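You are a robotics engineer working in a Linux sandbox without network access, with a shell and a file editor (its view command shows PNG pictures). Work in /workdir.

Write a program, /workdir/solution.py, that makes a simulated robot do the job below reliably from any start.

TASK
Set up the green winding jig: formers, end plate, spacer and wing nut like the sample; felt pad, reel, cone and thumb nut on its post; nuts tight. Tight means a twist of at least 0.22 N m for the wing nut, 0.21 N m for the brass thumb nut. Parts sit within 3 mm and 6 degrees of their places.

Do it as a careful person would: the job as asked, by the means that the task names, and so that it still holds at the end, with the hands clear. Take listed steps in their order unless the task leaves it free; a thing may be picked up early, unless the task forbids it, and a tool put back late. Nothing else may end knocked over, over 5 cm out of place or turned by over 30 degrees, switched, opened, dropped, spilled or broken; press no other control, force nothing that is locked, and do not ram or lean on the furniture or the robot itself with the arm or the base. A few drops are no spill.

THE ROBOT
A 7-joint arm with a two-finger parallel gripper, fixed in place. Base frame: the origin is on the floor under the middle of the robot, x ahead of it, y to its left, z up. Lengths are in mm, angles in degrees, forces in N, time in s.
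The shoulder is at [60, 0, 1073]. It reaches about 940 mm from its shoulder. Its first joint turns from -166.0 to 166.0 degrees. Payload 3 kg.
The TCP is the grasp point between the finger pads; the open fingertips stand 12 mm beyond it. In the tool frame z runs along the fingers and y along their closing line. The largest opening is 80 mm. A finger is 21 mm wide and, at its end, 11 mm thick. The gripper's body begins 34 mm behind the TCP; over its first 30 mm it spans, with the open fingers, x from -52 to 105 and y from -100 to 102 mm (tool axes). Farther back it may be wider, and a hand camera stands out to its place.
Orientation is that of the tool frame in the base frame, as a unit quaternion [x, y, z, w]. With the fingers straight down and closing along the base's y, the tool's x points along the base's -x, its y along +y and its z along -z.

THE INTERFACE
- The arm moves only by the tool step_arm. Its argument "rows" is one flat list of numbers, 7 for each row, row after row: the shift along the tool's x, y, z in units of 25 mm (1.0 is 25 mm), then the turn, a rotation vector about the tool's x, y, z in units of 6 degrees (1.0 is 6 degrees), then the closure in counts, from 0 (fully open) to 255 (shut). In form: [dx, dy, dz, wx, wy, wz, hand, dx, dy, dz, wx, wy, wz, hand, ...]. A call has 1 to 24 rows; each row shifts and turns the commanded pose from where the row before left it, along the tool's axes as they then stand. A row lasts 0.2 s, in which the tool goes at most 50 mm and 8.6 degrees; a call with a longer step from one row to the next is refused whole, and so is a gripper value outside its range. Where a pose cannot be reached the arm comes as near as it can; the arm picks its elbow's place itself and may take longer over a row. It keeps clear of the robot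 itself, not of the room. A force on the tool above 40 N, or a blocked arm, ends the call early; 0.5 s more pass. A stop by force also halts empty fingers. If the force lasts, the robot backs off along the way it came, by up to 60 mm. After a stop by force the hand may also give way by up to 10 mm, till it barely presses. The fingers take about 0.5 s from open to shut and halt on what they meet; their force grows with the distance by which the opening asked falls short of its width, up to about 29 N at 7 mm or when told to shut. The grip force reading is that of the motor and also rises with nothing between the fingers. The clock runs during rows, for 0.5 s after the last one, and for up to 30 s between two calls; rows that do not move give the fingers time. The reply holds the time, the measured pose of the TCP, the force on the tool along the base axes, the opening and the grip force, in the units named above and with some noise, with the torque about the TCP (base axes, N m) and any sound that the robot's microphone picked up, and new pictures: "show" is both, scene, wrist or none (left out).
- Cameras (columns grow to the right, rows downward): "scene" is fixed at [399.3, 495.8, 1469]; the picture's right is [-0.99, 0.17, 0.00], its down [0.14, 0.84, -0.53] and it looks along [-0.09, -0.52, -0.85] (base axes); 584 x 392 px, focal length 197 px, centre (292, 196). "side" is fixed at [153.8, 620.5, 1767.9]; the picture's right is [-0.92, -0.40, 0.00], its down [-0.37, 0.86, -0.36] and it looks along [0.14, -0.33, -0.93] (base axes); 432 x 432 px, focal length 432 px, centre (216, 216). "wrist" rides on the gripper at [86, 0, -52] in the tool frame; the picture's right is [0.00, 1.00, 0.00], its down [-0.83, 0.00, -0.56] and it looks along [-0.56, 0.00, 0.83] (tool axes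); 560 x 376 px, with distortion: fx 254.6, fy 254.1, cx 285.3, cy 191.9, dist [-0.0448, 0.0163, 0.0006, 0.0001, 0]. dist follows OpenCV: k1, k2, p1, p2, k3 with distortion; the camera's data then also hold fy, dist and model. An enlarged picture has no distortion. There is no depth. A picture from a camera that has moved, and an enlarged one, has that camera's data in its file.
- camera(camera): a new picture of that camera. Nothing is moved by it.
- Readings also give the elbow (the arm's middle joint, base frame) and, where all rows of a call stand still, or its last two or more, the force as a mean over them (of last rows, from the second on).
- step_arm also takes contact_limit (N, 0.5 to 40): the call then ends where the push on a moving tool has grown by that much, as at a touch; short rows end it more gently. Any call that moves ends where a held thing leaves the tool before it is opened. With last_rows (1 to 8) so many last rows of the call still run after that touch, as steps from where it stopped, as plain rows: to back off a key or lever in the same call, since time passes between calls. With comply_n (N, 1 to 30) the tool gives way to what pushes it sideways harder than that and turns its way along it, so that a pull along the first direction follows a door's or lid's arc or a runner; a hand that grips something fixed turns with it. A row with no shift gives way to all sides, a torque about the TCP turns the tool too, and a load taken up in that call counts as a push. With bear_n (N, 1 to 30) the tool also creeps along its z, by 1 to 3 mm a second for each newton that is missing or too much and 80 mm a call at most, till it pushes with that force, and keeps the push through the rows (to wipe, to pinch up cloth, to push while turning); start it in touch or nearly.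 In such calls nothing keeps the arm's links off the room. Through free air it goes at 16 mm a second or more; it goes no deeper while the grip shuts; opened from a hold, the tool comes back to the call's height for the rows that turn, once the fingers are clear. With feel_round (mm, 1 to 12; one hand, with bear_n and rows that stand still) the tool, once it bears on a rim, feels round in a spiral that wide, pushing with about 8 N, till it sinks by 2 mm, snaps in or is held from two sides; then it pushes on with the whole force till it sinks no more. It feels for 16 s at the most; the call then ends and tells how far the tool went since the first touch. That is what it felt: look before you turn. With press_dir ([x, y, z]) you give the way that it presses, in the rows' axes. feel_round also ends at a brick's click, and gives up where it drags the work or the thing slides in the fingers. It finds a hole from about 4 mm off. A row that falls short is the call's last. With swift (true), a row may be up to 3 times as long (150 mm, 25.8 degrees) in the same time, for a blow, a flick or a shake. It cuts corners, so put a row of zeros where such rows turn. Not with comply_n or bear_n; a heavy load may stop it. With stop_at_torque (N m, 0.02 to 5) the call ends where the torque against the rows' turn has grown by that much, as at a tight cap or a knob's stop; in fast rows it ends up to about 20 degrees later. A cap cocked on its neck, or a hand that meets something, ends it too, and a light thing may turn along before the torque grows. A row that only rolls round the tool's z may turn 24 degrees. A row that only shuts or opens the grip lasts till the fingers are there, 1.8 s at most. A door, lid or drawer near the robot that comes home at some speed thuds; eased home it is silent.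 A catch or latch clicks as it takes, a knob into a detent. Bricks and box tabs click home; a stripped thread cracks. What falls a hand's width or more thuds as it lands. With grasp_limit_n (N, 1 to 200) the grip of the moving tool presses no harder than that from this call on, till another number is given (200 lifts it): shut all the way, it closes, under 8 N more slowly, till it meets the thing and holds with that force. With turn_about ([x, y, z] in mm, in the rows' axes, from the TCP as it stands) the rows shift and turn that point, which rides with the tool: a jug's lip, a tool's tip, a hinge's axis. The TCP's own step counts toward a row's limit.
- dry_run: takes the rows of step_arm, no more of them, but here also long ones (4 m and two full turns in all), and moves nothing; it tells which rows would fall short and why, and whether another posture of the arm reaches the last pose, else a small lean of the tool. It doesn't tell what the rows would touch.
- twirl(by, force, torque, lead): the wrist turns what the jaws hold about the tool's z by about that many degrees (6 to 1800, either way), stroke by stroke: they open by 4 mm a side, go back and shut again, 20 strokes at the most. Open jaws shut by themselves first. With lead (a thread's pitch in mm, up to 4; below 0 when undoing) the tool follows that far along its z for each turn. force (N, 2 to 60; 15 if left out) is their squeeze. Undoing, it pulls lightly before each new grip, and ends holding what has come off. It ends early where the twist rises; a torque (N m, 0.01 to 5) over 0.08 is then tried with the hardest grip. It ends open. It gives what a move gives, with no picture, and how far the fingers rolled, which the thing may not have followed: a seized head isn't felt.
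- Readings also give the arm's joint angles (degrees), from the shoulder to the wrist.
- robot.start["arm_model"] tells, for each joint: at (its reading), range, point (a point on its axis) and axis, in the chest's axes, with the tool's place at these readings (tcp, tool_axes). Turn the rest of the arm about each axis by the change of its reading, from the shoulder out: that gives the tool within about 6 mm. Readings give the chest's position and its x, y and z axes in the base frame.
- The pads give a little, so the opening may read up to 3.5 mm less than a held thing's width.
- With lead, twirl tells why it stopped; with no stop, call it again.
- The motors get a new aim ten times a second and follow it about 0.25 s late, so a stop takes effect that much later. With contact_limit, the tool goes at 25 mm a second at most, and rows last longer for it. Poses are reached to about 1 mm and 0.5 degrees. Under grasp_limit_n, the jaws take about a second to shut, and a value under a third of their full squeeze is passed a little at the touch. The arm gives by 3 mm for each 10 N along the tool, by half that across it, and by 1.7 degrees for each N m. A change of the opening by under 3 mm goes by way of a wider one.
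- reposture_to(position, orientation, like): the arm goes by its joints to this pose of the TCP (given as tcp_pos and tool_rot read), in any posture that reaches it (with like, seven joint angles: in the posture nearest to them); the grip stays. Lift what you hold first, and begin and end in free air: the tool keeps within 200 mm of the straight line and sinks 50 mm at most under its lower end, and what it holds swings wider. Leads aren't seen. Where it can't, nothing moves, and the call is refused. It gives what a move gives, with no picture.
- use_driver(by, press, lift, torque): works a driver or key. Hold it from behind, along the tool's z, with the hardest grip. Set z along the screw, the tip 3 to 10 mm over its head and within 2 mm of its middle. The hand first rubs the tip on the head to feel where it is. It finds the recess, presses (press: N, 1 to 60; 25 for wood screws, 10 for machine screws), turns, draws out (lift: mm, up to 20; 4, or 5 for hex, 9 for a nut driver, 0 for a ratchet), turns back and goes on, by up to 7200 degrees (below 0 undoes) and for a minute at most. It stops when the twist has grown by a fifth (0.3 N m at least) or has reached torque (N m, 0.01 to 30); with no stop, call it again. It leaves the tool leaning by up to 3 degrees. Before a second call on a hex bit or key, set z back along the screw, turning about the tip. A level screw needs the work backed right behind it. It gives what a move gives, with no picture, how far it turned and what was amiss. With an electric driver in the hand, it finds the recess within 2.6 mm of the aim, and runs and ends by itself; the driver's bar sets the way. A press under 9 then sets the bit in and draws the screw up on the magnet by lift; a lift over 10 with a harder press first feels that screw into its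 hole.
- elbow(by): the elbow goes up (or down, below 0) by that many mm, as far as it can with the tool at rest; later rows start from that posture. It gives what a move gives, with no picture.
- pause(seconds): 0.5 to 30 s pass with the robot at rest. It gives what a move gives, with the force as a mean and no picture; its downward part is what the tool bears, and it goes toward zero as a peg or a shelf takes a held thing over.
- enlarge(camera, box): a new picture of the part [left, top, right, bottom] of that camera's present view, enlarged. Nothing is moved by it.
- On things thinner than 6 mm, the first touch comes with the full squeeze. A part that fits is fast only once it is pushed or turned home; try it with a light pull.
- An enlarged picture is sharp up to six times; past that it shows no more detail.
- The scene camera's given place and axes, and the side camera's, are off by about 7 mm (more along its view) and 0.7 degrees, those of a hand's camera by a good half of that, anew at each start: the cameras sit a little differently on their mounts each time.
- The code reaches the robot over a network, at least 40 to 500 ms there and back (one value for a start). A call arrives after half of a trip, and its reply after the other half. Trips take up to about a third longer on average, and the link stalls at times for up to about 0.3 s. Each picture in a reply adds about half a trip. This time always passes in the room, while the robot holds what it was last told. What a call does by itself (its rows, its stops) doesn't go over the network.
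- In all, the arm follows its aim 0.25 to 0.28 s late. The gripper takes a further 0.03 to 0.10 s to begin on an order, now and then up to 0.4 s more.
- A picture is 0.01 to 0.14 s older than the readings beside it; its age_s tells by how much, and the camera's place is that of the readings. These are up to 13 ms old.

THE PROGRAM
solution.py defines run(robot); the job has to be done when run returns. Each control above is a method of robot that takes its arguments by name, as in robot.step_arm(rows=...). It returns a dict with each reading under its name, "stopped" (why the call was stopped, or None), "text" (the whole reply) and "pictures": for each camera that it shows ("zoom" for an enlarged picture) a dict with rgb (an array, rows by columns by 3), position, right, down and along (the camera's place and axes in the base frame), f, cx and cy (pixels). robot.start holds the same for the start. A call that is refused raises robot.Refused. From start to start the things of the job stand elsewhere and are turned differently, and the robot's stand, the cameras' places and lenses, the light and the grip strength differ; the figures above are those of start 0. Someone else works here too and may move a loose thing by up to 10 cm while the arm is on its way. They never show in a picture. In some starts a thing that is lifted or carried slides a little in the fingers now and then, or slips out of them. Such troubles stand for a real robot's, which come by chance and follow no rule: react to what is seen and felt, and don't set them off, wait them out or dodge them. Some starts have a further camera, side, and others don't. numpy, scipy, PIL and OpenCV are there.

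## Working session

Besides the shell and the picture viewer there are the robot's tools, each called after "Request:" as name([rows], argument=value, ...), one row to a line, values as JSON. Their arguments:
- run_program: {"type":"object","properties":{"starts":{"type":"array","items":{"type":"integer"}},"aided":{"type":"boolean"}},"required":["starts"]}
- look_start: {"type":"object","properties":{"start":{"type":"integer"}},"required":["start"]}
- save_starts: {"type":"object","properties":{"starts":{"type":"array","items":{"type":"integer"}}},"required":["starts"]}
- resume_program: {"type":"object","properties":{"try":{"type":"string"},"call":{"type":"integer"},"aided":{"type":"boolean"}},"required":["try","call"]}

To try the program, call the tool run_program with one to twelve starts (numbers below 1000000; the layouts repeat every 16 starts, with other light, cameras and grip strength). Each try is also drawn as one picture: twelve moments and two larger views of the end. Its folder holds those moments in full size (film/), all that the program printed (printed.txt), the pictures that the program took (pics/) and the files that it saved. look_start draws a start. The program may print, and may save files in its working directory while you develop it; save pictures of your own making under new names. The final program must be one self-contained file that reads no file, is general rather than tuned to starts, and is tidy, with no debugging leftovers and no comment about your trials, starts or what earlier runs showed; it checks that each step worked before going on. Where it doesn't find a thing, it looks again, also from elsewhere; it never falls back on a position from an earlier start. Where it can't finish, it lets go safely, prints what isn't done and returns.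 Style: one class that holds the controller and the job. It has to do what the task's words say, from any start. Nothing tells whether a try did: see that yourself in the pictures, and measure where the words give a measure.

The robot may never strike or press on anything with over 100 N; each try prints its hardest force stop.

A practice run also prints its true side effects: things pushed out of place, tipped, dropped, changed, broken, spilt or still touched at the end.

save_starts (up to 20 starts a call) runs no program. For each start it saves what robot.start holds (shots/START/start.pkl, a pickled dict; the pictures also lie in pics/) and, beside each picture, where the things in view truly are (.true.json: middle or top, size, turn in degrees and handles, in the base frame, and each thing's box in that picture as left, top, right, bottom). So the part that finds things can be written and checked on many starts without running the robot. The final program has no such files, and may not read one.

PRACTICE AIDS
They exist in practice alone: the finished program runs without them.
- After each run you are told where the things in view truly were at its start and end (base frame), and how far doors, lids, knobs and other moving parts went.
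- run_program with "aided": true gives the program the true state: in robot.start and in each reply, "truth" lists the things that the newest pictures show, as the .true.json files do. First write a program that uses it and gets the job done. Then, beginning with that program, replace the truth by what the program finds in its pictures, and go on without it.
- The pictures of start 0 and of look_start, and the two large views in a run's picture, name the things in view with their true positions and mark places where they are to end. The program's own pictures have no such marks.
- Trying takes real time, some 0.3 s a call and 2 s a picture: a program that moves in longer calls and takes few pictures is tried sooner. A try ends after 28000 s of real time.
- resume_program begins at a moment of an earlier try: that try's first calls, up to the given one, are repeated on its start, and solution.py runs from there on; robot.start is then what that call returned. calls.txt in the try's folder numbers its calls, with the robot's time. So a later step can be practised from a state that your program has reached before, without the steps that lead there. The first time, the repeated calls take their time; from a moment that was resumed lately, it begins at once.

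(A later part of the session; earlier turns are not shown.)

Request:
run_program(starts=[401,412,413,414,415,416,417,418,419,420,421,422])

```text
start 401: the program ran to its end; ended at 833 s after 510 calls; force stops 0; side effects: none; picture: runs/068_start401/film.png
truly, at the start (base frame, mm): largest former middle [677.0, 255.0, 767.0], turned 21.0 degrees; large former middle [523.0, 203.0, 767.0], turned 152.0 degrees; small former middle [863.0, 11.0, 767.0], turned -29.0 degrees; smallest former middle [643.0, 92.0, 767.0], turned -144.0 degrees; end plate middle [561.0, 391.0, 765.0], turned 55.0 degrees; aluminium spacer middle [715.0, 36.0, 768.0], turned -93.0 degrees; red felt pad middle [774.0, -64.0, 764.0], turned -4.0 degrees; copper reel middle [729.0, 142.0, 782.0], turned -55.0 degrees; black cone middle [489.0, 461.0, 768.0], turned 13.0 degrees; wing nut middle [555.0, 306.0, 768.0], turned 103.0 degrees; brass thumb nut middle [408.0, 540.0, 767.0], turned 96.0 degrees; cone holder middle [340.0, 506.0, 768.0], turned 37.0 degrees
truly, at the end (base frame, mm): largest former middle [373.0, 390.0, 819.0], turned 135.0 degrees; large former middle [373.0, 390.0, 834.0], turned 135.0 degrees; small former middle [373.0, 390.0, 849.0], turned -45.0 degrees; smallest former middle [373.0, 391.0, 864.0], turned -45.0 degrees; end plate middle [373.0, 390.0, 877.0], turned 134.0 degrees; aluminium spacer middle [373.0, 390.0, 890.0], turned -41.0 degrees; red felt pad middle [458.0, 305.0, 784.0], turned 47.0 degrees; copper reel middle [458.0, 306.0, 810.0], turned -4.0 degrees; black cone middle [458.0, 305.0, 834.0], turned 169.0 degrees; wing nut middle [373.0, 390.0, 906.0], turned 107.0 degrees; brass thumb nut middle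 [458.0, 305.0, 849.0], turned -112.0 degrees; cone holder middle [340.0, 506.0, 768.0], turned 37.0 degrees; plastic tub middle [714.0, 488.0, 803.0], turned 135.0 degrees; parts tray middle [530.0, 601.0, 772.0], turned 135.0 degrees; sample former set middle [265.0, 569.0, 823.0], turned -45.0 degrees
The large former slipped out of the fingers.
The cone slipped out of the fingers.
The jig is set up and both nuts are tight.

start 412: the program ran to its end; ended at 808 s after 436 calls; force stops 0; side effects: none; picture: runs/068_start412/film.png
truly, at the start (base frame, mm): largest former middle [427.0, 576.0, 767.0], turned -4.0 degrees; large former middle [316.0, 739.0, 767.0], turned -48.0 degrees; small former middle [532.0, 658.0, 767.0], turned -3.0 degrees; smallest former middle [306.0, 577.0, 767.0], turned -6.0 degrees; end plate middle [199.0, 743.0, 765.0], turned 175.0 degrees; aluminium spacer middle [185.0, 662.0, 768.0], turned -155.0 degrees; red felt pad middle [445.0, 691.0, 764.0], turned 118.0 degrees; copper reel middle [602.0, 535.0, 782.0], turned 12.0 degrees; black cone middle [141.0, 515.0, 768.0], turned 124.0 degrees; wing nut middle [523.0, 532.0, 768.0], turned 132.0 degrees; brass thumb nut middle [80.0, 692.0, 767.0], turned 51.0 degrees
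truly, at the end (base frame, mm): largest former middle [-12.0, 590.0, 819.0], turned 0.0 degrees; large former middle [-12.0, 590.0, 834.0], turned 0.0 degrees; small former middle [-12.0, 590.0, 849.0], turned 0.0 degrees; smallest former middle [-12.0, 590.0, 864.0], turned 0.0 degrees; end plate middle [-12.0, 590.0, 877.0], turned -180.0 degrees; aluminium spacer middle [-12.0, 589.0, 890.0], turned -143.0 degrees; red felt pad middle [108.0, 591.0, 784.0], turned -155.0 degrees; copper reel middle [109.0, 590.0, 810.0], turned 61.0 degrees; black cone middle [109.0, 590.0, 834.0], turned 159.0 degrees; wing nut middle [-12.0, 590.0, 906.0], turned -36.0 degrees; brass thumb nut middle [108.0, 590.0, 849.0], turned -154.0 degrees; cone holder middle [-120.0, 590.0, 768.0], turned 90.0 degrees; plastic tub middle [160.0, 900.0, 803.0], turned 180.0 degrees; parts tray middle [-50.0, 850.0, 772.0], turned 180.0 degrees; sample former set middle [-215.0, 640.0, 823.0], turned 0.0 degrees
The jig is set up and both nuts are tight.

start 413: the program ran to its end; ended at 875 s after 469 calls; force stops 0; side effects: none; picture: runs/068_start413/film.png
truly, at the start (base frame, mm): largest former middle [599.0, 107.0, 767.0], turned -51.0 degrees; large former middle [429.0, 237.0, 767.0], turned 104.0 degrees; small former middle [665.0, 29.0, 767.0], turned -58.0 degrees; smallest former middle [566.0, 217.0, 767.0], turned -50.0 degrees; end plate middle [448.0, 420.0, 765.0], turned 9.0 degrees; aluminium spacer middle [315.0, 256.0, 768.0], turned 38.0 degrees; red felt pad middle [652.0, 199.0, 764.0], turned -45.0 degrees; copper reel middle [556.0, 334.0, 782.0], turned -138.0 degrees; black cone middle [350.0, 527.0, 768.0], turned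 57.0 degrees; wing nut middle [522.0, 148.0, 768.0], turned 157.0 degrees; brass thumb nut middle [91.0, 525.0, 767.0], turned 105.0 degrees; cone holder middle [191.0, 502.0, 768.0], turned 45.0 degrees; sample former set middle [159.0, 605.0, 823.0], turned -45.0 degrees
truly, at the end (base frame, mm): largest former middle [268.0, 426.0, 819.0], turned -45.0 degrees; large former middle [267.0, 426.0, 834.0], turned 135.0 degrees; small former middle [267.0, 426.0, 849.0], turned -45.0 degrees; smallest former middle [267.0, 426.0, 864.0], turned -45.0 degrees; end plate middle [267.0, 426.0, 877.0], turned -45.0 degrees; aluminium spacer middle [267.0, 426.0, 890.0], turned 56.0 degrees; red felt pad middle [352.0, 341.0, 784.0], turned 85.0 degrees; copper reel middle [352.0, 340.0, 810.0], turned -89.0 degrees; black cone middle [353.0, 341.0, 834.0], turned -30.0 degrees; wing nut middle [267.0, 426.0, 906.0], turned -56.0 degrees; brass thumb nut middle [352.0, 341.0, 849.0], turned 46.0 degrees; cone holder middle [191.0, 502.0, 768.0], turned 45.0 degrees; plastic tub middle [608.0, 523.0, 803.0], turned 135.0 degrees; parts tray middle [424.0, 636.0, 772.0], turned 135.0 degrees; sample former set middle [159.0, 605.0, 823.0], turned -45.0 degrees
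The large former slipped out of the fingers.
The jig is set up and both nuts are tight.

start 414: the program ran to its end; ended at 788 s after 459 calls; force stops 0; side effects: none; picture: runs/068_start414/film.png
truly, at the start (base frame, mm): largest former middle [239.0, -636.0, 767.0], turned -134.0 degrees; large former middle [418.0, -483.0, 767.0], turned 103.0 degrees; small former middle [154.0, -716.0, 767.0], turned -89.0 degrees; smallest former middle [355.0, -575.0, 767.0], turned -132.0 degrees; end plate middle [626.0, -440.0, 765.0], turned 68.0 degrees; aluminium spacer middle [268.0, -553.0, 768.0], turned -53.0 degrees; red felt pad middle [530.0, -518.0, 764.0], turned 5.0 degrees; copper reel middle [299.0, -762.0, 782.0], turned -134.0 degrees; black cone middle [468.0, -328.0, 768.0], turned -38.0 degrees; wing nut middle [459.0, -596.0, 768.0], turned 88.0 degrees; brass thumb nut middle [650.0, -437.0, 777.0], turned -128.0 degrees
truly, at the end (base frame, mm): largest former middle [567.0, -338.0, 819.0], turned -135.0 degrees; large former middle [567.0, -338.0, 834.0], turned 45.0 degrees; small former middle [567.0, -338.0, 849.0], turned 45.0 degrees; smallest former middle [567.0, -338.0, 864.0], turned -135.0 degrees; end plate middle [567.0, -338.0, 877.0], turned 45.0 degrees; aluminium spacer middle [568.0, -338.0, 890.0], turned -18.0 degrees; red felt pad middle [483.0, -423.0, 784.0], turned -42.0 degrees; copper reel middle [482.0, -423.0, 810.0], turned -64.0 degrees; black cone middle [482.0, -423.0, 834.0], turned -52.0 degrees; wing nut middle [567.0, -338.0, 906.0], turned 33.0 degrees; brass thumb nut middle [482.0, -423.0, 849.0], turned 158.0 degrees; cone holder middle [643.0, -262.0, 768.0],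 turned -45.0 degrees; plastic tub middle [665.0, -679.0, 803.0], turned 45.0 degrees; parts tray middle [778.0, -495.0, 772.0], turned 45.0 degrees; sample former set middle [746.0, -230.0, 823.0], turned -135.0 degrees
The reel slipped out of the fingers.
The jig is set up and both nuts are tight.

start 415: the program ran to its end; ended at 997 s after 495 calls; force stops 0; side effects: none; picture: runs/068_start415/film.png
truly, at the start (base frame, mm): largest former middle [620.0, -293.0, 767.0], turned -96.0 degrees; large former middle [569.0, -76.0, 767.0], turned -17.0 degrees; small former middle [782.0, -142.0, 767.0], turned -133.0 degrees; smallest former middle [632.0, -198.0, 767.0], turned -91.0 degrees; end plate middle [787.0, -25.0, 765.0], turned -61.0 degrees; aluminium spacer middle [726.0, 152.0, 768.0], turned 101.0 degrees; red felt pad middle [588.0, -430.0, 764.0], turned 3.0 degrees; copper reel middle [727.0, -360.0, 782.0], turned -91.0 degrees; black cone middle [588.0, 151.0, 780.0], turned 6.0 degrees; wing nut middle [725.0, -461.0, 768.0], turned -159.0 degrees; brass thumb nut middle [681.0, 230.0, 772.0], turned 126.0 degrees
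truly, at the end (base frame, mm): largest former middle [640.0, 162.0, 819.0], turned -90.0 degrees; large former middle [640.0, 162.0, 834.0], turned 90.0 degrees; small former middle [640.0, 162.0, 849.0], turned -90.0 degrees; smallest former middle [640.0, 162.0, 864.0], turned -90.0 degrees; end plate middle [640.0, 162.0, 877.0], turned -90.0 degrees; aluminium spacer middle [640.0, 162.0, 889.0], turned 111.0 degrees; red felt pad middle [641.0, 43.0, 784.0], turned 51.0 degrees; copper reel middle [640.0, 42.0, 810.0], turned -11.0 degrees; black cone middle [640.0, 42.0, 834.0], turned -117.0 degrees; wing nut middle [640.0, 162.0, 906.0], turned -111.0 degrees; brass thumb nut middle [640.0, 42.0, 849.0], turned -62.0 degrees; cone holder middle [640.0, 270.0, 768.0], turned 0.0 degrees; plastic tub middle [950.0, -10.0, 803.0], turned 90.0 degrees; parts tray middle [900.0, 200.0, 772.0], turned 90.0 degrees; sample former set middle [690.0, 365.0, 823.0], turned -90.0 degrees
The jig is set up and both nuts are tight.

start 416: the program ran to its end; ended at 741 s after 466 calls; force stops 0; side effects: none; picture: runs/068_start416/film.png
truly, at the start (base frame, mm): largest former middle [484.0, 265.0, 767.0], turned -32.0 degrees; large former middle [326.0, 416.0, 767.0], turned 106.0 degrees; small former middle [557.0, 146.0, 767.0], turned -103.0 degrees; smallest former middle [395.0, 324.0, 767.0], turned -39.0 degrees; end plate middle [372.0, 531.0, 765.0], turned -139.0 degrees; aluminium spacer middle [472.0, 511.0, 768.0], turned -56.0 degrees; red felt pad middle [550.0, 366.0, 764.0], turned -57.0 degrees; copper reel middle [602.0, 320.0, 782.0], turned -45.0 degrees; black cone middle [243.0, 615.0, 770.0], turned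 -157.0 degrees; wing nut middle [447.0, 445.0, 768.0], turned 58.0 degrees; brass thumb nut middle [230.0, 446.0, 773.0], turned 8.0 degrees
truly, at the end (base frame, mm): largest former middle [161.0, 603.0, 819.0], turned -45.0 degrees; large former middle [161.0, 603.0, 834.0], turned 135.0 degrees; small former middle [161.0, 602.0, 849.0], turned -45.0 degrees; smallest former middle [161.0, 602.0, 864.0], turned -45.0 degrees; end plate middle [161.0, 602.0, 877.0], turned -45.0 degrees; aluminium spacer middle [161.0, 602.0, 890.0], turned -25.0 degrees; red felt pad middle [246.0, 518.0, 784.0], turned 60.0 degrees; copper reel middle [247.0, 517.0, 810.0], turned 52.0 degrees; black cone middle [246.0, 518.0, 834.0], turned -70.0 degrees; wing nut middle [161.0, 602.0, 906.0], turned -25.0 degrees; brass thumb nut middle [246.0, 518.0, 849.0], turned 166.0 degrees; cone holder middle [85.0, 679.0, 768.0], turned 45.0 degrees; plastic tub middle [502.0, 700.0, 803.0], turned 135.0 degrees; parts tray middle [318.0, 813.0, 772.0], turned 135.0 degrees; sample former set middle [53.0, 781.0, 823.0], turned -45.0 degrees
The jig is set up and both nuts are tight.

start 417: the program ran to its end; ended at 763 s after 437 calls; force stops 0; side effects: none; picture: runs/068_start417/film.png
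truly, at the start (base frame, mm): largest former middle [677.0, 255.0, 767.0], turned 21.0 degrees; large former middle [523.0, 203.0, 767.0], turned 152.0 degrees; small former middle [863.0, 11.0, 767.0], turned -29.0 degrees; smallest former middle [643.0, 92.0, 767.0], turned -144.0 degrees; end plate middle [561.0, 391.0, 765.0], turned 55.0 degrees; aluminium spacer middle [715.0, 36.0, 768.0], turned -93.0 degrees; red felt pad middle [774.0, -64.0, 764.0], turned -4.0 degrees; copper reel middle [729.0, 142.0, 782.0], turned -55.0 degrees; black cone middle [489.0, 461.0, 768.0], turned 13.0 degrees; wing nut middle [555.0, 306.0, 768.0], turned 103.0 degrees; brass thumb nut middle [408.0, 540.0, 767.0], turned 96.0 degrees
truly, at the end (base frame, mm): largest former middle [373.0, 390.0, 819.0], turned 135.0 degrees; large former middle [373.0, 390.0, 834.0], turned 135.0 degrees; small former middle [373.0, 391.0, 849.0], turned -45.0 degrees; smallest former middle [373.0, 391.0, 864.0], turned -45.0 degrees; end plate middle [373.0, 390.0, 877.0], turned 134.0 degrees; aluminium spacer middle [373.0, 390.0, 890.0], turned -46.0 degrees; red felt pad middle [458.0, 306.0, 784.0], turned 48.0 degrees; copper reel middle [458.0, 306.0, 810.0], turned 26.0 degrees; black cone middle [458.0, 306.0, 834.0], turned -46.0 degrees; wing nut middle [373.0, 390.0, 906.0], turned 121.0 degrees; brass thumb nut middle [458.0, 305.0, 849.0], turned -113.0 degrees; cone holder middle [340.0, 506.0, 768.0], turned 37.0 degrees; plastic tub middle [714.0, 488.0, 803.0], turned 135.0 degrees; parts tray middle [530.0, 601.0, 772.0], turned 135.0 degrees; sample former set middle [265.0, 569.0, 823.0], turned -45.0 degrees
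The jig is set up and both nuts are tight.

start 418: the program ran to its end; ended at 1052 s after 570 calls; force stops 0; side effects: none; picture: runs/068_start418/film.png
truly, at the start (base frame, mm): largest former middle [701.0, -307.0, 767.0], turned -93.0 degrees; large former middle [825.0, -70.0, 767.0], turned -59.0 degrees; small former middle [692.0, -468.0, 767.0], turned 180.0 degrees; smallest former middle [689.0, -166.0, 767.0], turned 83.0 degrees; end plate middle [807.0, 101.0, 765.0], turned -162.0 degrees; aluminium spacer middle [697.0, -98.0, 768.0], turned 125.0 degrees; red felt pad middle [773.0, -495.0, 764.0], turned -141.0 degrees; copper reel middle [792.0, -415.0, 782.0], turned -82.0 degrees; black cone middle [844.0, 62.0, 773.0], turned 53.0 degrees; wing nut middle [799.0, -221.0, 768.0], turned 49.0 degrees; brass thumb nut middle [768.0, 186.0, 767.0], turned -114.0 degrees
truly, at the end (base frame, mm): largest former middle [690.0, 112.0, 819.0], turned -90.0 degrees; large former middle [690.0, 112.0, 834.0], turned -90.0 degrees; small former middle [690.0, 112.0, 849.0], turned -90.0 degrees; smallest former middle [690.0, 112.0, 864.0], turned 90.0 degrees; end plate middle [690.0, 112.0, 877.0], turned -89.0 degrees; aluminium spacer middle [690.0, 112.0, 889.0], turned 140.0 degrees; red felt pad middle [690.0, -8.0, 784.0], turned 12.0 degrees; copper reel middle [690.0, -8.0, 810.0], turned 65.0 degrees; black cone middle [690.0, -8.0, 834.0], turned 41.0 degrees; wing nut middle [690.0, 112.0, 906.0], turned 52.0 degrees; brass thumb nut middle [690.0, -8.0, 849.0], turned -140.0 degrees; cone holder middle [690.0, 220.0, 768.0], turned 0.0 degrees; plastic tub middle [1000.0, -60.0, 803.0], turned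 90.0 degrees; parts tray middle [950.0, 150.0, 772.0], turned 90.0 degrees; sample former set middle [740.0, 315.0, 823.0], turned -90.0 degrees
The small former slipped out of the fingers.
The reel slipped out of the fingers.
The reel slipped out of the fingers.
The reel slipped out of the fingers.
The jig is set up and both nuts are tight.

start 419: the program ran to its end; ended at 935 s after 552 calls; force stops 0; side effects: none; picture: runs/068_start419/film.png
truly, at the start (base frame, mm): largest former middle [727.0, 157.0, 767.0], turned -50.0 degrees; large former middle [581.0, 302.0, 767.0], turned -44.0 degrees; small former middle [806.0, 57.0, 767.0], turned 125.0 degrees; smallest former middle [687.0, 251.0, 767.0], turned -31.0 degrees; end plate middle [646.0, 437.0, 765.0], turned 63.0 degrees; aluminium spacer middle [742.0, 352.0, 768.0], turned -94.0 degrees; red felt pad middle [797.0, 231.0, 764.0], turned -55.0 degrees; copper reel middle [871.0, 158.0, 782.0], turned -55.0 degrees; black cone middle [315.0, 477.0, 768.0], turned -154.0 degrees; wing nut middle [541.0, 499.0, 768.0], turned 135.0 degrees; brass thumb nut middle [560.0, 390.0, 767.0], turned -43.0 degrees
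truly, at the end (base frame, mm): largest former middle [409.0, 497.0, 819.0], turned -45.0 degrees; large former middle [409.0, 497.0, 834.0], turned -45.0 degrees; small former middle [409.0, 497.0, 849.0], turned 135.0 degrees; smallest former middle [409.0, 497.0, 864.0], turned -45.0 degrees; end plate middle [409.0, 496.0, 877.0], turned 135.0 degrees; aluminium spacer middle [409.0, 496.0, 890.0], turned -60.0 degrees; red felt pad middle [493.0, 412.0, 784.0], turned 58.0 degrees; copper reel middle [494.0, 411.0, 810.0], turned 128.0 degrees; black cone middle [494.0, 411.0, 834.0], turned 33.0 degrees; wing nut middle [409.0, 496.0, 906.0], turned -37.0 degrees; brass thumb nut middle [494.0, 412.0, 849.0], turned -93.0 degrees; cone holder middle [332.0, 573.0, 768.0], turned 45.0 degrees; plastic tub middle [750.0, 594.0, 803.0], turned 135.0 degrees; parts tray middle [566.0, 707.0, 772.0], turned 135.0 degrees; sample former set middle [301.0, 675.0, 823.0], turned -45.0 degrees
The spacer slipped out of the fingers.
The thumb nut slipped out of the fingers.
The jig is set up and both nuts are tight.

start 420: the program ran to its end; ended at 756 s after 450 calls; force stops 0; side effects: none; picture: runs/068_start420/film.png
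truly, at the start (base frame, mm): largest former middle [301.0, 535.0, 767.0], turned 57.0 degrees; large former middle [200.0, 454.0, 767.0], turned -116.0 degrees; small former middle [366.0, 240.0, 767.0], turned -55.0 degrees; smallest former middle [287.0, 330.0, 767.0], turned -54.0 degrees; end plate middle [394.0, 429.0, 765.0], turned -46.0 degrees; aluminium spacer middle [122.0, 390.0, 768.0], turned 160.0 degrees; red felt pad middle [486.0, 261.0, 764.0], turned 5.0 degrees; copper reel middle [455.0, 152.0, 782.0], turned 114.0 degrees; black cone middle [43.0, 686.0, 768.0], turned 64.0 degrees; wing nut middle [215.0, 609.0, 768.0], turned 125.0 degrees; brass thumb nut middle [149.0, 479.0, 775.0], turned -114.0 degrees
truly, at the end (base frame, mm): largest former middle [20.0, 602.0, 819.0], turned 135.0 degrees; large former middle [20.0, 602.0, 834.0], turned -45.0 degrees; small former middle [20.0, 603.0, 849.0], turned -45.0 degrees; smallest former middle [20.0, 603.0, 864.0], turned -45.0 degrees; end plate middle [19.0, 602.0, 877.0], turned -45.0 degrees; aluminium spacer middle [20.0, 602.0, 890.0], turned 171.0 degrees; red felt pad middle [104.0, 518.0, 784.0], turned 56.0 degrees; copper reel middle [105.0, 517.0, 810.0], turned -178.0 degrees; black cone middle [105.0, 517.0, 834.0], turned 153.0 degrees; wing nut middle [20.0, 602.0, 906.0], turned 155.0 degrees; brass thumb nut middle [105.0, 518.0, 849.0], turned 6.0 degrees; cone holder middle [-57.0, 679.0, 768.0], turned 45.0 degrees; plastic tub middle [361.0, 700.0, 803.0], turned 135.0 degrees; sample former set middle [-88.0, 781.0, 823.0], turned -45.0 degrees; parts tray middle [177.0, 813.0, 772.0], turned 135.0 degrees
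The jig is set up and both nuts are tight.

start 421: the program ran to its end; ended at 746 s after 419 calls; force stops 0; side effects: none; picture: runs/068_start421/film.png
truly, at the start (base frame, mm): largest former middle [580.0, 119.0, 767.0], turned -44.0 degrees; large former middle [381.0, 220.0, 767.0], turned -84.0 degrees; small former middle [628.0, -7.0, 767.0], turned -16.0 degrees; smallest former middle [487.0, 154.0, 767.0], turned -51.0 degrees; end plate middle [548.0, 325.0, 765.0], turned 67.0 degrees; aluminium spacer middle [390.0, 440.0, 768.0], turned -66.0 degrees; red felt pad middle [745.0, 35.0, 764.0], turned -80.0 degrees; copper reel middle [620.0, 237.0, 782.0], turned -132.0 degrees; black cone middle [330.0, 491.0, 768.0], turned -37.0 degrees; wing nut middle [381.0, 528.0, 768.0], turned 49.0 degrees; brass thumb nut middle [460.0, 366.0, 767.0], turned 74.0 degrees
truly, at the end (base frame, mm): largest former middle [267.0, 426.0, 819.0], turned -45.0 degrees; large former middle [267.0, 426.0, 834.0], turned -45.0 degrees; small former middle [267.0, 426.0, 849.0], turned 135.0 degrees; smallest former middle [267.0, 426.0, 864.0], turned -45.0 degrees; end plate middle [267.0, 426.0, 877.0], turned 135.0 degrees; aluminium spacer middle [267.0, 426.0, 890.0], turned -56.0 degrees; red felt pad middle [353.0, 341.0, 784.0], turned -31.0 degrees; copper reel middle [352.0, 341.0, 810.0], turned 28.0 degrees; black cone middle [352.0, 341.0, 834.0], turned -72.0 degrees; wing nut middle [267.0, 426.0, 906.0], turned 151.0 degrees; brass thumb nut middle [352.0, 341.0, 849.0], turned 78.0 degrees; cone holder middle [191.0, 502.0, 768.0], turned 45.0 degrees; plastic tub middle [608.0, 523.0, 803.0], turned 135.0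 degrees; parts tray middle [424.0, 636.0, 772.0], turned 135.0 degrees; sample former set middle [159.0, 605.0, 823.0], turned -45.0 degrees
The jig is set up and both nuts are tight.

start 422: the program ran to its end; ended at 719 s after 450 calls; force stops 0; side effects: none; picture: runs/068_start422/film.png
truly, at the start (base frame, mm): largest former middle [586.0, 184.0, 767.0], turned -48.0 degrees; large former middle [408.0, 293.0, 767.0], turned -41.0 degrees; small former middle [660.0, 94.0, 767.0], turned 170.0 degrees; smallest former middle [553.0, 299.0, 767.0], turned -34.0 degrees; end plate middle [507.0, 374.0, 765.0], turned 116.0 degrees; aluminium spacer middle [493.0, 214.0, 768.0], turned 109.0 degrees; red felt pad middle [659.0, 256.0, 764.0], turned -46.0 degrees; copper reel middle [709.0, 214.0, 782.0], turned -45.0 degrees; black cone middle [396.0, 520.0, 768.0], turned -62.0 degrees; wing nut middle [454.0, 477.0, 768.0], turned -158.0 degrees; brass thumb nut middle [330.0, 533.0, 767.0], turned 27.0 degrees
truly, at the end (base frame, mm): largest former middle [267.0, 496.0, 819.0], turned -45.0 degrees; large former middle [267.0, 496.0, 834.0], turned -45.0 degrees; small former middle [267.0, 496.0, 849.0], turned -45.0 degrees; smallest former middle [267.0, 496.0, 864.0], turned -45.0 degrees; end plate middle [267.0, 496.0, 877.0], turned 135.0 degrees; aluminium spacer middle [268.0, 496.0, 889.0], turned 153.0 degrees; red felt pad middle [352.0, 412.0, 784.0], turned 57.0 degrees; copper reel middle [352.0, 411.0, 810.0], turned 44.0 degrees; black cone middle [352.0, 411.0, 834.0], turned 8.0 degrees; wing nut middle [267.0, 496.0, 906.0], turned 116.0 degrees; brass thumb nut middle [352.0, 412.0, 849.0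], turned 43.0 degrees; cone holder middle [191.0, 573.0, 768.0], turned 45.0 degrees; plastic tub middle [608.0, 594.0, 803.0], turned 135.0 degrees; parts tray middle [424.0, 707.0, 772.0], turned 135.0 degrees; sample former set middle [159.0, 675.0, 823.0], turned -45.0 degrees
The jig is set up and both nuts are tight.
```

```bash
cd /workdir && cat tw.py && python3 tw.py runs/068_start* 2>&1 | tail -40; cp -r src src_v9; cp final.py tmp/final_068.py
```

```text
import re,sys
for d in sys.argv[1:]:
    L=open(d+'/log.txt').read().split('\n'); on=False; out=[]
    for l in L:
        if '> twist_tight' in l: on=True; tw=[]; name=l.split('twist_tight')[1].strip()
        elif '< twist_tight' in l: on=False; out.append('%s grip %s %s %s'%(name[:5],g,l.split()[2],' '.join(tw)))
        elif on and 'stop_at_torque' in l and l.strip()[0]=='#':
            m=re.search(r"torque': (\S+)}.*Tz (\S+) w (\S+) (\S+)",l); tw.append('%d%s'%(round(100*float(m[2])),'!(%.2f)'%float(m[1]) if 'torque' in l.split(' q ')[1] else '')); g=m[4]
    print(d[-8:],' | '.join(out))
start401 wing  grip 36.0 True 19 5!(0.38) | thumb grip 36.1 True -6!(0.44)
start412 wing  grip 27.2 True 23 3!(0.38) | thumb grip 26.8 True 19 15 11 1 1!(0.25)
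start413 wing  grip 24.8 True 27 13!(0.38) | thumb grip 24.6 True 29 26 25 31 -20!(0.25)
start414 wing  grip 30.7 True 24 -1!(0.38) | thumb grip 30.9 True -6!(0.44)
start415 wing  grip 24.6 True 21 7!(0.38) | thumb grip 24.8 True 27 28 21 18 -1!(0.25)
start416 wing  grip 41.0 True 28 3!(0.38) | thumb grip 40.5 True -12!(0.44)
start417 wing  grip 28.2 True 29 12!(0.38) | thumb grip 28.2 True 5 8 7 4!(0.44)
start418 wing  grip 37.8 True 31 3!(0.38) | thumb grip 38.2 True 36 -7!(0.44)
start419 wing  grip 35.2 True -12!(0.38) | thumb grip 34.5 True -8!(0.44)
start420 wing  grip 27.3 True 31 10!(0.38) | thumb grip 27.2 True -2 1 7 4 -8!(0.25)
start421 wing  grip 39.7 True 27 -9!(0.38) | thumb grip 40.1 True -23!(0.44)
start422 wing  grip 21.4 True 29 28!(0.38) | thumb grip 20.6 True 30 24 21 20 -6!(0.25)
```

View /workdir/runs/068_start418/film.png

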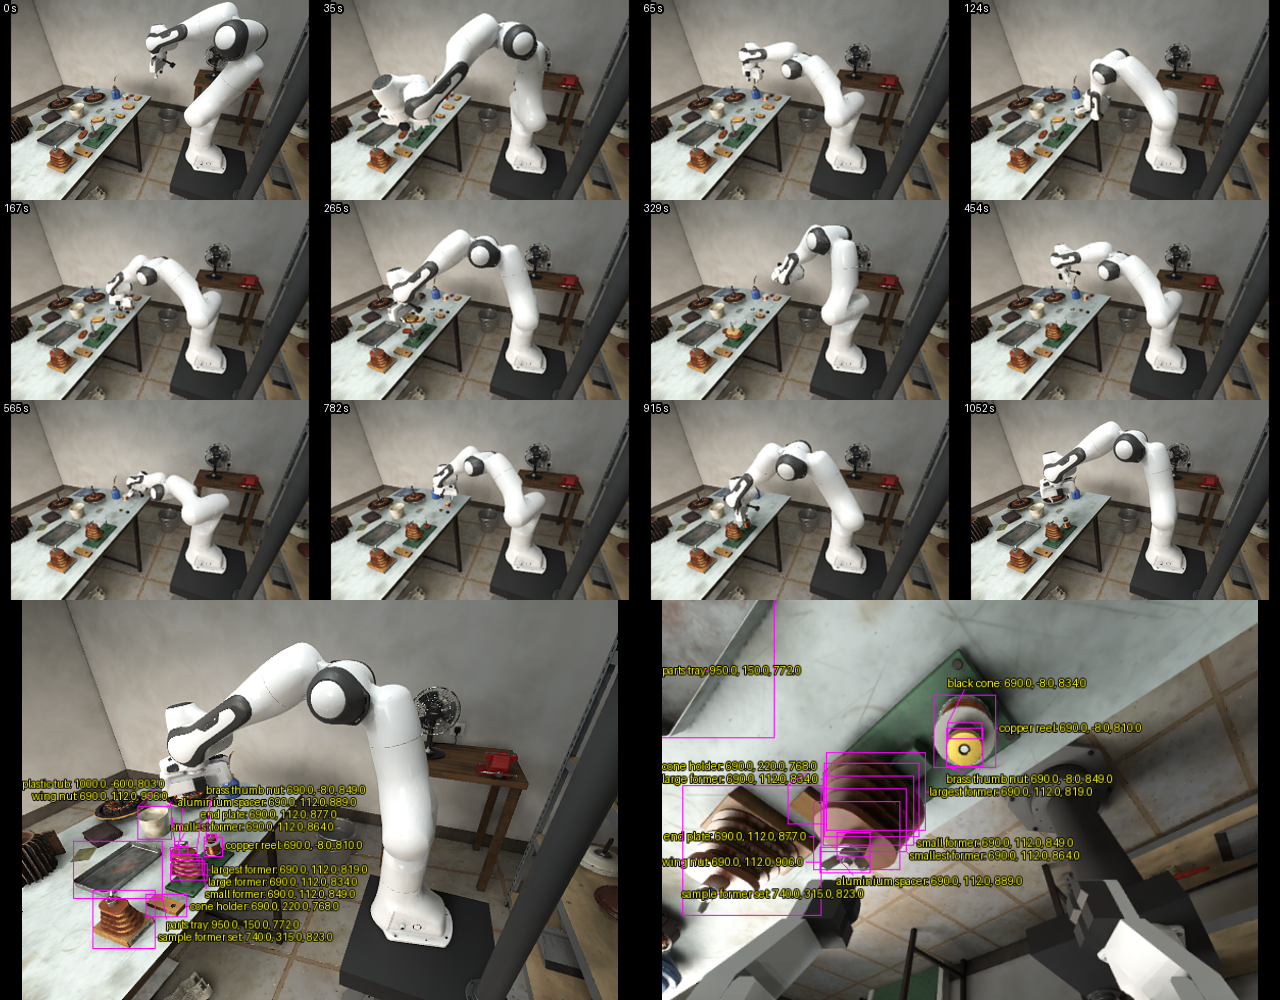

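```bash
cd /workdir && cat src/b_pictures.py
```

```text
# ---------------------------------------------------------------- pictures

def make_view(picture):
    """A picture free of distortion, with its camera's matrix and pose."""
    lens = np.array([[picture['f'], 0, picture['cx'] - .5],
                     [0, picture.get('fy') or picture['f'], picture['cy'] - .5], [0, 0, 1]])
    rgb = np.ascontiguousarray(picture['rgb'])
    if picture.get('dist') is not None:
        maps = cv2.initUndistortRectifyMap(lens, np.array(picture['dist'], float), None, lens, rgb.shape[1::-1],
                                           cv2.CV_32FC1)
        rgb = cv2.remap(rgb, *maps, cv2.INTER_CUBIC, borderMode=cv2.BORDER_REPLICATE)
    axes = Rotation.from_matrix(np.column_stack([picture['right'], picture['down'], picture['along']]))
    frame = pose(picture['position'], np.degrees(axes.as_rotvec()))
    rgb = rgb.astype(np.float32)
    return Record(rgb=rgb, tone=cv2.GaussianBlur(16 * np.sqrt(rgb + 8), (0, 0), .7), lens=lens, frame=frame,
                  clear=np.ones(rgb.shape[:2], np.float32))


def pixels(lens, camera, points):
    rays = moved(inv(camera), points) @ lens.T
    return rays[..., :2] / np.maximum(rays[..., 2:], 1)


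def sample(image, spots):
    spots = np.asarray(spots, np.float32)
    return cv2.remap(image, spots.reshape(len(spots), -1, 2), None, cv2.INTER_LINEAR).reshape(
        spots.shape[:-1] + image.shape[2:])


def make_grid(frame, size, cell):
    """A level grid of (columns, rows) cells centred on the frame; matrix takes a cell to the base frame."""
    corner = pose((-(size[0] // 2) * cell, -(size[1] // 2) * cell, 0))
    return Record(matrix=frame @ corner @ np.diag([cell, cell, 1, 1]), size=tuple(size), cell=cell)


def cells(grid, points):
    return moved(inv(grid.matrix), points)[..., :2]


def rectify(view, image, grid, height=0):
    """One of the view's images laid onto the grid's plane, raised by height; 0 where it doesn't show."""
    homography = view.lens @ (inv(view.frame) @ grid.matrix @ pose(height * Z))[:3, [0, 1, 3]]
    flat = cv2.warpPerspective(image, homography, grid.size, flags=cv2.INTER_LINEAR | cv2.WARP_INVERSE_MAP)
    across, down, depth = homography[2]
    flat[across * np.arange(grid.size[0]) <= -depth - down * np.arange(grid.size[1])[:, None]] = 0
    return flat


def edge_field(view, grid, height=0):
    """Edges on the grid as complex numbers with twice the gradient's angle, and where the view shows the grid."""
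    centre = moved(grid.matrix, (*np.divide(grid.size, 2), 0))
    shrink = grid.cell * view.lens[0, 0] / norm(place_of(view.frame) - centre)
    tone = cv2.GaussianBlur(view.tone, (0, 0), .5 * shrink) if shrink > 1.5 else view.tone
    flat = rectify(view, tone, grid, height)
    shown = cv2.erode(rectify(view, view.clear, grid, height), np.ones((3, 3))) > .99
    across, down = cv2.Sobel(flat, -1, 1, 0, scale=.125), cv2.Sobel(flat, -1, 0, 1, scale=.125)
    ones = np.ones(3, np.float32)
    field = (across ** 2 - down ** 2) @ ones + 2j * ((across * down) @ ones)
    return shown * field / (np.abs(field) + 25), shown


def edge_stamp(grid, points, steps):
    """The edge field that these samples (in cells) would make."""
    stamp = np.zeros(grid.size[::-1], np.complex64)
    along = steps @ [1, 1j]
    values = -along ** 2 / (np.abs(along) + 1e-9)
    low = np.floor(points).astype(int)
    for corner in product((0, 1), repeat=2):
        share = np.prod(1 - np.abs(points - low - corner), axis=1)
        np.add.at(stamp, tuple(((low + corner) % grid.size).T[::-1]), share * values)
    return stamp


def sweep(shape, views, guesses, reach, rises=(0,), cell=1., screens=(), keep=1):
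    """Slide each guessed pose by up to reach, and up by each of rises; give those that meet the most edges."""
    centre = np.mean([moved(guess, shape.middle) for guess in guesses], axis=0)
    size = fft.next_fast_len(int(2 * (1.4 * shape.radius + 1.5 * reach) / cell))
    grid = make_grid(pose(centre), (size, size), cell)
    eyes = [place_of(view.frame) for view in views]
    spectra = [fft.fft2(np.array([edge_field(view, grid, rise)[0] for rise in rises], np.complex64)) for view in views]
    slides = np.arange(-int(reach / cell), int(reach / cell) + 1)
    found = []
    for guess in guesses:
        total = 0
        for eye, spectrum in zip(eyes, spectra):
            points, steps = outline(shape, guess, eye, screens)
            rays = moved(guess, [points, points + steps]) - eye
            starts, ends = cells(grid, eye + rays * (centre - eye)[2] / rays[..., 2:])
            stamp = edge_stamp(grid, starts, ends - starts)
            total = total + spectrum * np.conj(fft.fft2(stamp))
        scores = fft.ifft2(total).real[:, slides[:, None], slides]
        rise, row, column = np.unravel_index(scores.argmax(), scores.shape)
        found.append((scores.max(), pose((slides[column] * cell, slides[row] * cell, rises[rise])) @ guess))
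    return [frame for _, frame in sorted(found, key=lambda entry: -entry[0])[:keep]]


def match_edges(shape, frame, view, span, screens):
    """For the edge samples in sight, the nearest edge in the picture within span across them."""
    points, steps = outline(shape, frame, place_of(view.frame), screens)
    spots = pixels(view.lens, view.frame, moved(frame, points))
    if len(points):
        shown = sample(view.clear, spots) > .99
        points, steps, spots = points[shown], steps[shown], spots[shown]
    if not len(points):
        return None
    scale = view.lens[0, 0] / norm(moved(frame, shape.middle) - place_of(view.frame))
    along = pixels(view.lens, view.frame, moved(frame, points + steps)) - spots
    lengths, along = norm(along, axis=1) / scale, unit(along)
    across = along[:, ::-1] * [1, -1]
    reach, stride = max(span * scale, 2), max(scale / 8, .5)
    offsets = stride * np.arange(-int(reach / stride) - 2, int(reach / stride) + 3)
    lines = spots[:, None] + offsets[:, None] * across[:, None]
    profile = sum(sample(view.tone, lines + 3 * stride * k * along[:, None]) for k in (-1, 0, 1)) / 3
    slope = norm(profile[:, 2:] - profile[:, :-2], axis=2)
    before, here, after = slope[:, :-2], slope[:, 1:-1], slope[:, 2:]
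    merit = ((here > before) & (here >= after)) * np.sqrt(here) * np.exp(-(offsets[2:-2] / reach) ** 2)
    best = np.arange(len(points)), merit.argmax(1)
    bend = np.minimum(before[best] - 2 * here[best] + after[best], -1e-6)
    offset = offsets[2:-2][best[1]] + stride * np.clip((before[best] - after[best]) / (2 * bend), -1, 1)
    strength = (merit[best] > 0) * np.clip((here[best] - 1.5) / 4, 0, 1)
    return Record(view=view, points=points, targets=spots + offset[:, None] * across, across=across / scale,
                  misses=offset / scale, lengths=lengths, strength=strength, blur=max(.4, .9 / scale))


FIXED = (.001,) * 6
SLIDING = (30, 30, .001, .001, .001, .001)
LEVEL = (30, 30, .001, .001, .001, 30)
SLIPPING = (5, 5, 5, .001, .001, .001)
SWINGING = (5, 5, 5, .5, 20, .5)
FREE = (10, 10, 10, 30, 30, 30)


def fit(shape, frame, views, freedom, spans=(2.5, 1.5, .8, .8), screens=()):
    """Fit a pose to the edges in the views; freedom is its room to shift along the axes and to turn about them.

    support is the share of the outline that lies on edges, evidence the length of it less a part of the rest.
    """
    centre, stiffness, change = moved(frame, shape.middle), np.array(freedom, float) ** -2, np.zeros(6)

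    def changed(values):
        return pose(centre + values[:3], values[3:]) @ pose(-centre) @ frame

    def misses(values):
        return np.concatenate([((pixels(m.view.lens, m.view.frame, moved(changed(values), m.points)) - m.targets)
                                * m.across).sum(1) for m in matches])

    for span in spans:
        matches = [m for m in (match_edges(shape, changed(change), view, span, screens) for view in views) if m]
        if not matches:
            return Record(frame=frame, support=0., evidence=0.)
        trust = np.concatenate([m.lengths * m.strength / m.blur ** 2 for m in matches])
        blur = np.concatenate([np.full(len(m.points), m.blur) for m in matches])
        now, step = misses(change), np.zeros(6)
        slopes = np.column_stack([(misses(change + .01 * nudge) - now) / .01 for nudge in np.eye(6)])
        for _ in range(4):
            weights = trust / (1 + ((now + slopes @ step) / np.maximum(span / 3, blur / 2)) ** 2)
            step = -np.linalg.solve(slopes.T * weights @ slopes + np.diag(stiffness),
                                    slopes.T * weights @ now + stiffness * change)
        change = change + step
    lengths = np.concatenate([m.lengths for m in matches])
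    agreement = np.concatenate([m.strength for m in matches]) * np.exp(-(misses(change) / blur) ** 2 / 2)
    return Record(frame=changed(change), support=lengths @ agreement / lengths.sum(),
                  evidence=lengths @ (agreement - .35) / len(views))


def best_fit(shape, guesses, views, freedom, screens=()):
    return max((fit(shape, guess, views, freedom, screens=screens) for guess in guesses), key=lambda f: f.evidence)


def solve_mount(jig, views):
    """The jig's pose and the camera's offset from its given mount that best explain all views; or None."""
    marks, sightings = JIG.points[::10], []
    for view in views:
        shown = sample(view.clear, pixels(view.lens, view.frame, moved(jig, marks))) > .99
        if shown.mean() > .5:
            own = fit(JIG, sweep(JIG, [view], [jig], 26, cell=2)[0], [view], (20, 20, 20, 3, 3, 3), (5, 3, 2, 1))
            if own.support > .45:
                sightings.append((view, marks[shown], pixels(view.lens, view.frame, moved(own.frame, marks[shown]))))

    def unpack(values):
        return jig @ pose(values[:3], values[3] * Z), pose(values[4:7], values[7:])

    def misses(values):
        frame, mount = unpack(values)
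        return np.concatenate([values[4:] / [4, 4, 8, .6, .6, .6], *[
            (pixels(view.lens, view.frame @ mount, moved(frame, points)) - spots).ravel() * 300 / view.lens[0, 0]
            for view, points, spots in sightings]])

    solution = optimize.least_squares(misses, np.zeros(10), loss='soft_l1')
    return unpack(solution.x) if len(sightings) > 4 and np.median(np.abs(solution.fun)) < 1 else None


def green_patches(view):
    """The green patches of about the jig's size within the arm's reach, each with its pose up to half a turn."""
    grid = make_grid(pose((SHOULDER[0], 0, USUAL_BENCH + BASE_HEIGHT)), (640, 640), 3)
    red, green, blue = np.moveaxis(rectify(view, view.rgb / np.median(view.rgb, (0, 1)) ** .5, grid), 2, 0)
    mask = (green > 1.2 * red + .1) & (green > 1.08 * blue + .1)
    mask = cv2.morphologyEx(cv2.morphologyEx(mask.astype(np.uint8), cv2.MORPH_OPEN, np.ones((3, 3))),
                            cv2.MORPH_CLOSE, np.ones((9, 9)))
    for contour in cv2.findContours(mask, cv2.RETR_EXTERNAL, cv2.CHAIN_APPROX_SIMPLE)[0]:
        centre, sides, yaw = cv2.minAreaRect(contour)
        misfit = norm(np.sort(sides) * grid.cell - (109, 213))
        position = moved(grid.matrix, (*centre, -BASE_HEIGHT))
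        if misfit < 110 and 250 < norm((position - SHOULDER)[:2]) < 880:
            yield Record(frame=pose(position, (yaw + 90 * (sides[0] < sides[1])) * Z), misfit=misfit)


def recognise_jig(view):
    """The jig's pose from one view of the hand camera; or None."""
    patch = min(green_patches(view), key=lambda patch: patch.misfit, default=None)
    if patch is None:
        return None
    guesses = [patch.frame @ spin((half + turn) * Z) for half in (0, 180) for turn in range(-6, 7, 2)]
    found = fit(JIG, sweep(JIG, [view], guesses, 30, cell=2)[0], [view], (30, 30, 30, 3, 3, 30), (5, 3, 2))
    return pose(place_of(found.frame), yaw_of(found.frame) * Z) if found.support > .5 else None


def bench_colour(views, grid):
    shades = np.vstack([rectify(view, view.rgb, grid)[rectify(view, view.clear, grid) > .99][::17] for view in views])
    return np.median(shades[shades.sum(1) > np.median(shades.sum(1))], axis=0)


def coloured(rgb, colour):
    """Which of these colours, given as shares of the bench's, are the named one."""
    red, green, blue = np.moveaxis(rgb + .01, -1, 0)
    tones = (red + green + blue) / 3, red / green, blue / green
    return np.any([np.all([(low < tone) & (tone < high) for tone, (low, high) in zip(tones, ranges)], axis=0)
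                   for name, *ranges in COLOURS if name == colour], axis=0)


def has_colour(part, frame, views):
    """Whether the part, lying so, shows its colour in the views."""
    if part.back and tilt_of(frame) > 90:
        part, frame = part.back, overturned(part, frame)
    marks = moved(frame, np.vstack([oval(.35 * part.width, z) for z in (part.face - 1, part.face - 3)]))
    return max(coloured(sample(view.rgb, pixels(view.lens, view.frame, marks)), part.colour).mean()
               for view in views) > .45


def mosaic(views, grid, height):
    """The views' edges and colours, blended on the grid's plane raised by height."""
    edges, rgb, weights = 0, 0, .02
    rows, columns = np.indices(grid.size[::-1], np.float32)
    for view in views:
        field, shown = edge_field(view, grid, height)
        column, row = map(float, cells(grid, place_of(view.frame)))
        weight = shown / (1 + (((columns - column) ** 2 + (rows - row) ** 2) * (grid.cell / 180) ** 2) ** 2)
        edges, weights = edges + weight * field, weights + weight
        rgb = rgb + weight[..., None] * rectify(view, view.rgb, grid, height)
    return Record(grid=grid, edges=edges / weights, rgb=rgb / weights[..., None])


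def likely_places(part, plan):
    """Level poses where a mosaic looks most like the part: in its outline, its colour and as a patch of its size."""
    grid, spectrum = plan.grid, fft.fft2(plan.edges)
    turns, outlines = range(0, part.period or 1, 10), []
    for turn in turns:
        points, steps = outline(part.shape, spin(turn * Z), 1e4 * Z)
        top = points[:, 2] > part.face - 4
        points, steps = (moved(spin(turn * Z), samples[top])[:, :2] / grid.cell for samples in (points, steps))
        stamp = edge_stamp(grid, points, steps)
        outlines.append(fft.ifft2(spectrum * np.conj(fft.fft2(stamp))).real / norm(steps, axis=1).sum())
    size = max(part.width, part.shape.radius) / grid.cell

    def blurred(layer, share):
        return cv2.GaussianBlur(layer.astype(np.float32), (0, 0), share * size)

    tint = coloured(plan.rgb, part.colour)
    if part.colour == 'grey':
        straight = np.hypot(blurred(plan.edges.real, .75), blurred(plan.edges.imag, .75))
        patch = blurred(np.abs(plan.edges), .3) - blurred(np.abs(plan.edges), 1) - straight
    else:
        patch = blurred(tint, .3) - blurred(tint, 1)
    score = (np.max(outlines, axis=0) + patch) * (.3 + blurred(tint, .3))
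    peaks = np.argwhere((score == ndimage.maximum_filter(score, int(1.5 * size))) & (score > .1))
    return [pose(moved(grid.matrix, (column, row, 0)),
                 (yaw_of(grid.matrix) + turns[np.argmax([layer[row, column] for layer in outlines])]) * Z)
            for row, column in peaks[np.argsort(-score[tuple(peaks.T)])[:25]]]


def cover(image, spots, value):
    """Fill the convex hull of the spots."""
    return cv2.fillConvexPoly(image, cv2.convexHull(np.round(16 * spots).astype(np.int32)), value, shift=4)


def carve(views, grid, things):
    """The heights of whatever else than the known things hides the bench in the views, and where the bench is."""
    levels = np.arange(0, 220, 6)
    seen, free = np.zeros((2, len(levels), *grid.size[::-1]), np.uint8)
    for view in views:
        unknown = np.ones(view.clear.shape, np.uint8)
        for shape, frame in things:
            for solid in shape.solids:
                cover(unknown, pixels(view.lens, view.frame, moved(frame, np.vstack(solid))), 0)
        gap = cv2.distanceTransform(unknown, cv2.DIST_L2, 3)
        rgb = cv2.GaussianBlur(view.rgb, (0, 0), 1) + .02
        brightness = rgb.mean(2)
        neutral = np.ptp(rgb, axis=2) < .11 * brightness
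        plain = (gap < 3) | neutral & ((gap < 10) | (brightness > .62 * np.percentile(brightness[neutral], 75)))
        verdict = view.clear * (1 + cv2.morphologyEx(plain.astype(np.uint8), cv2.MORPH_CLOSE, np.ones((3, 3))))
        for level, height in enumerate(levels):
            layer = rectify(view, verdict, grid, height)
            seen[level] += layer > .99
            free[level] += layer > 1.99
    bare = cv2.morphologyEx((free[0] > .8 * seen[0]).astype(np.uint8), cv2.MORPH_OPEN, np.ones((7, 7)))
    left, top, width, _ = cv2.boundingRect(
        max(cv2.findContours(bare, cv2.RETR_EXTERNAL, cv2.CHAIN_APPROX_SIMPLE)[0], key=cv2.contourArea))
    straight = -mosaic(views, grid, 0).edges.real.mean(1)
    front = len(straight) - 1 - straight[::-1][:len(straight) // 4].argmax()
    bench = cv2.rectangle(0 * bare, (left + 2, top + 2), (left + width - 3, int(front) - 2), 1, cv2.FILLED)
    filled = np.logical_and.accumulate((free < 2) & (free <= .3 * seen)).sum(0).astype(np.float32)
    return cv2.morphologyEx(bench * filled * levels[1].item(), cv2.MORPH_OPEN, np.ones((2, 2))), bench
```

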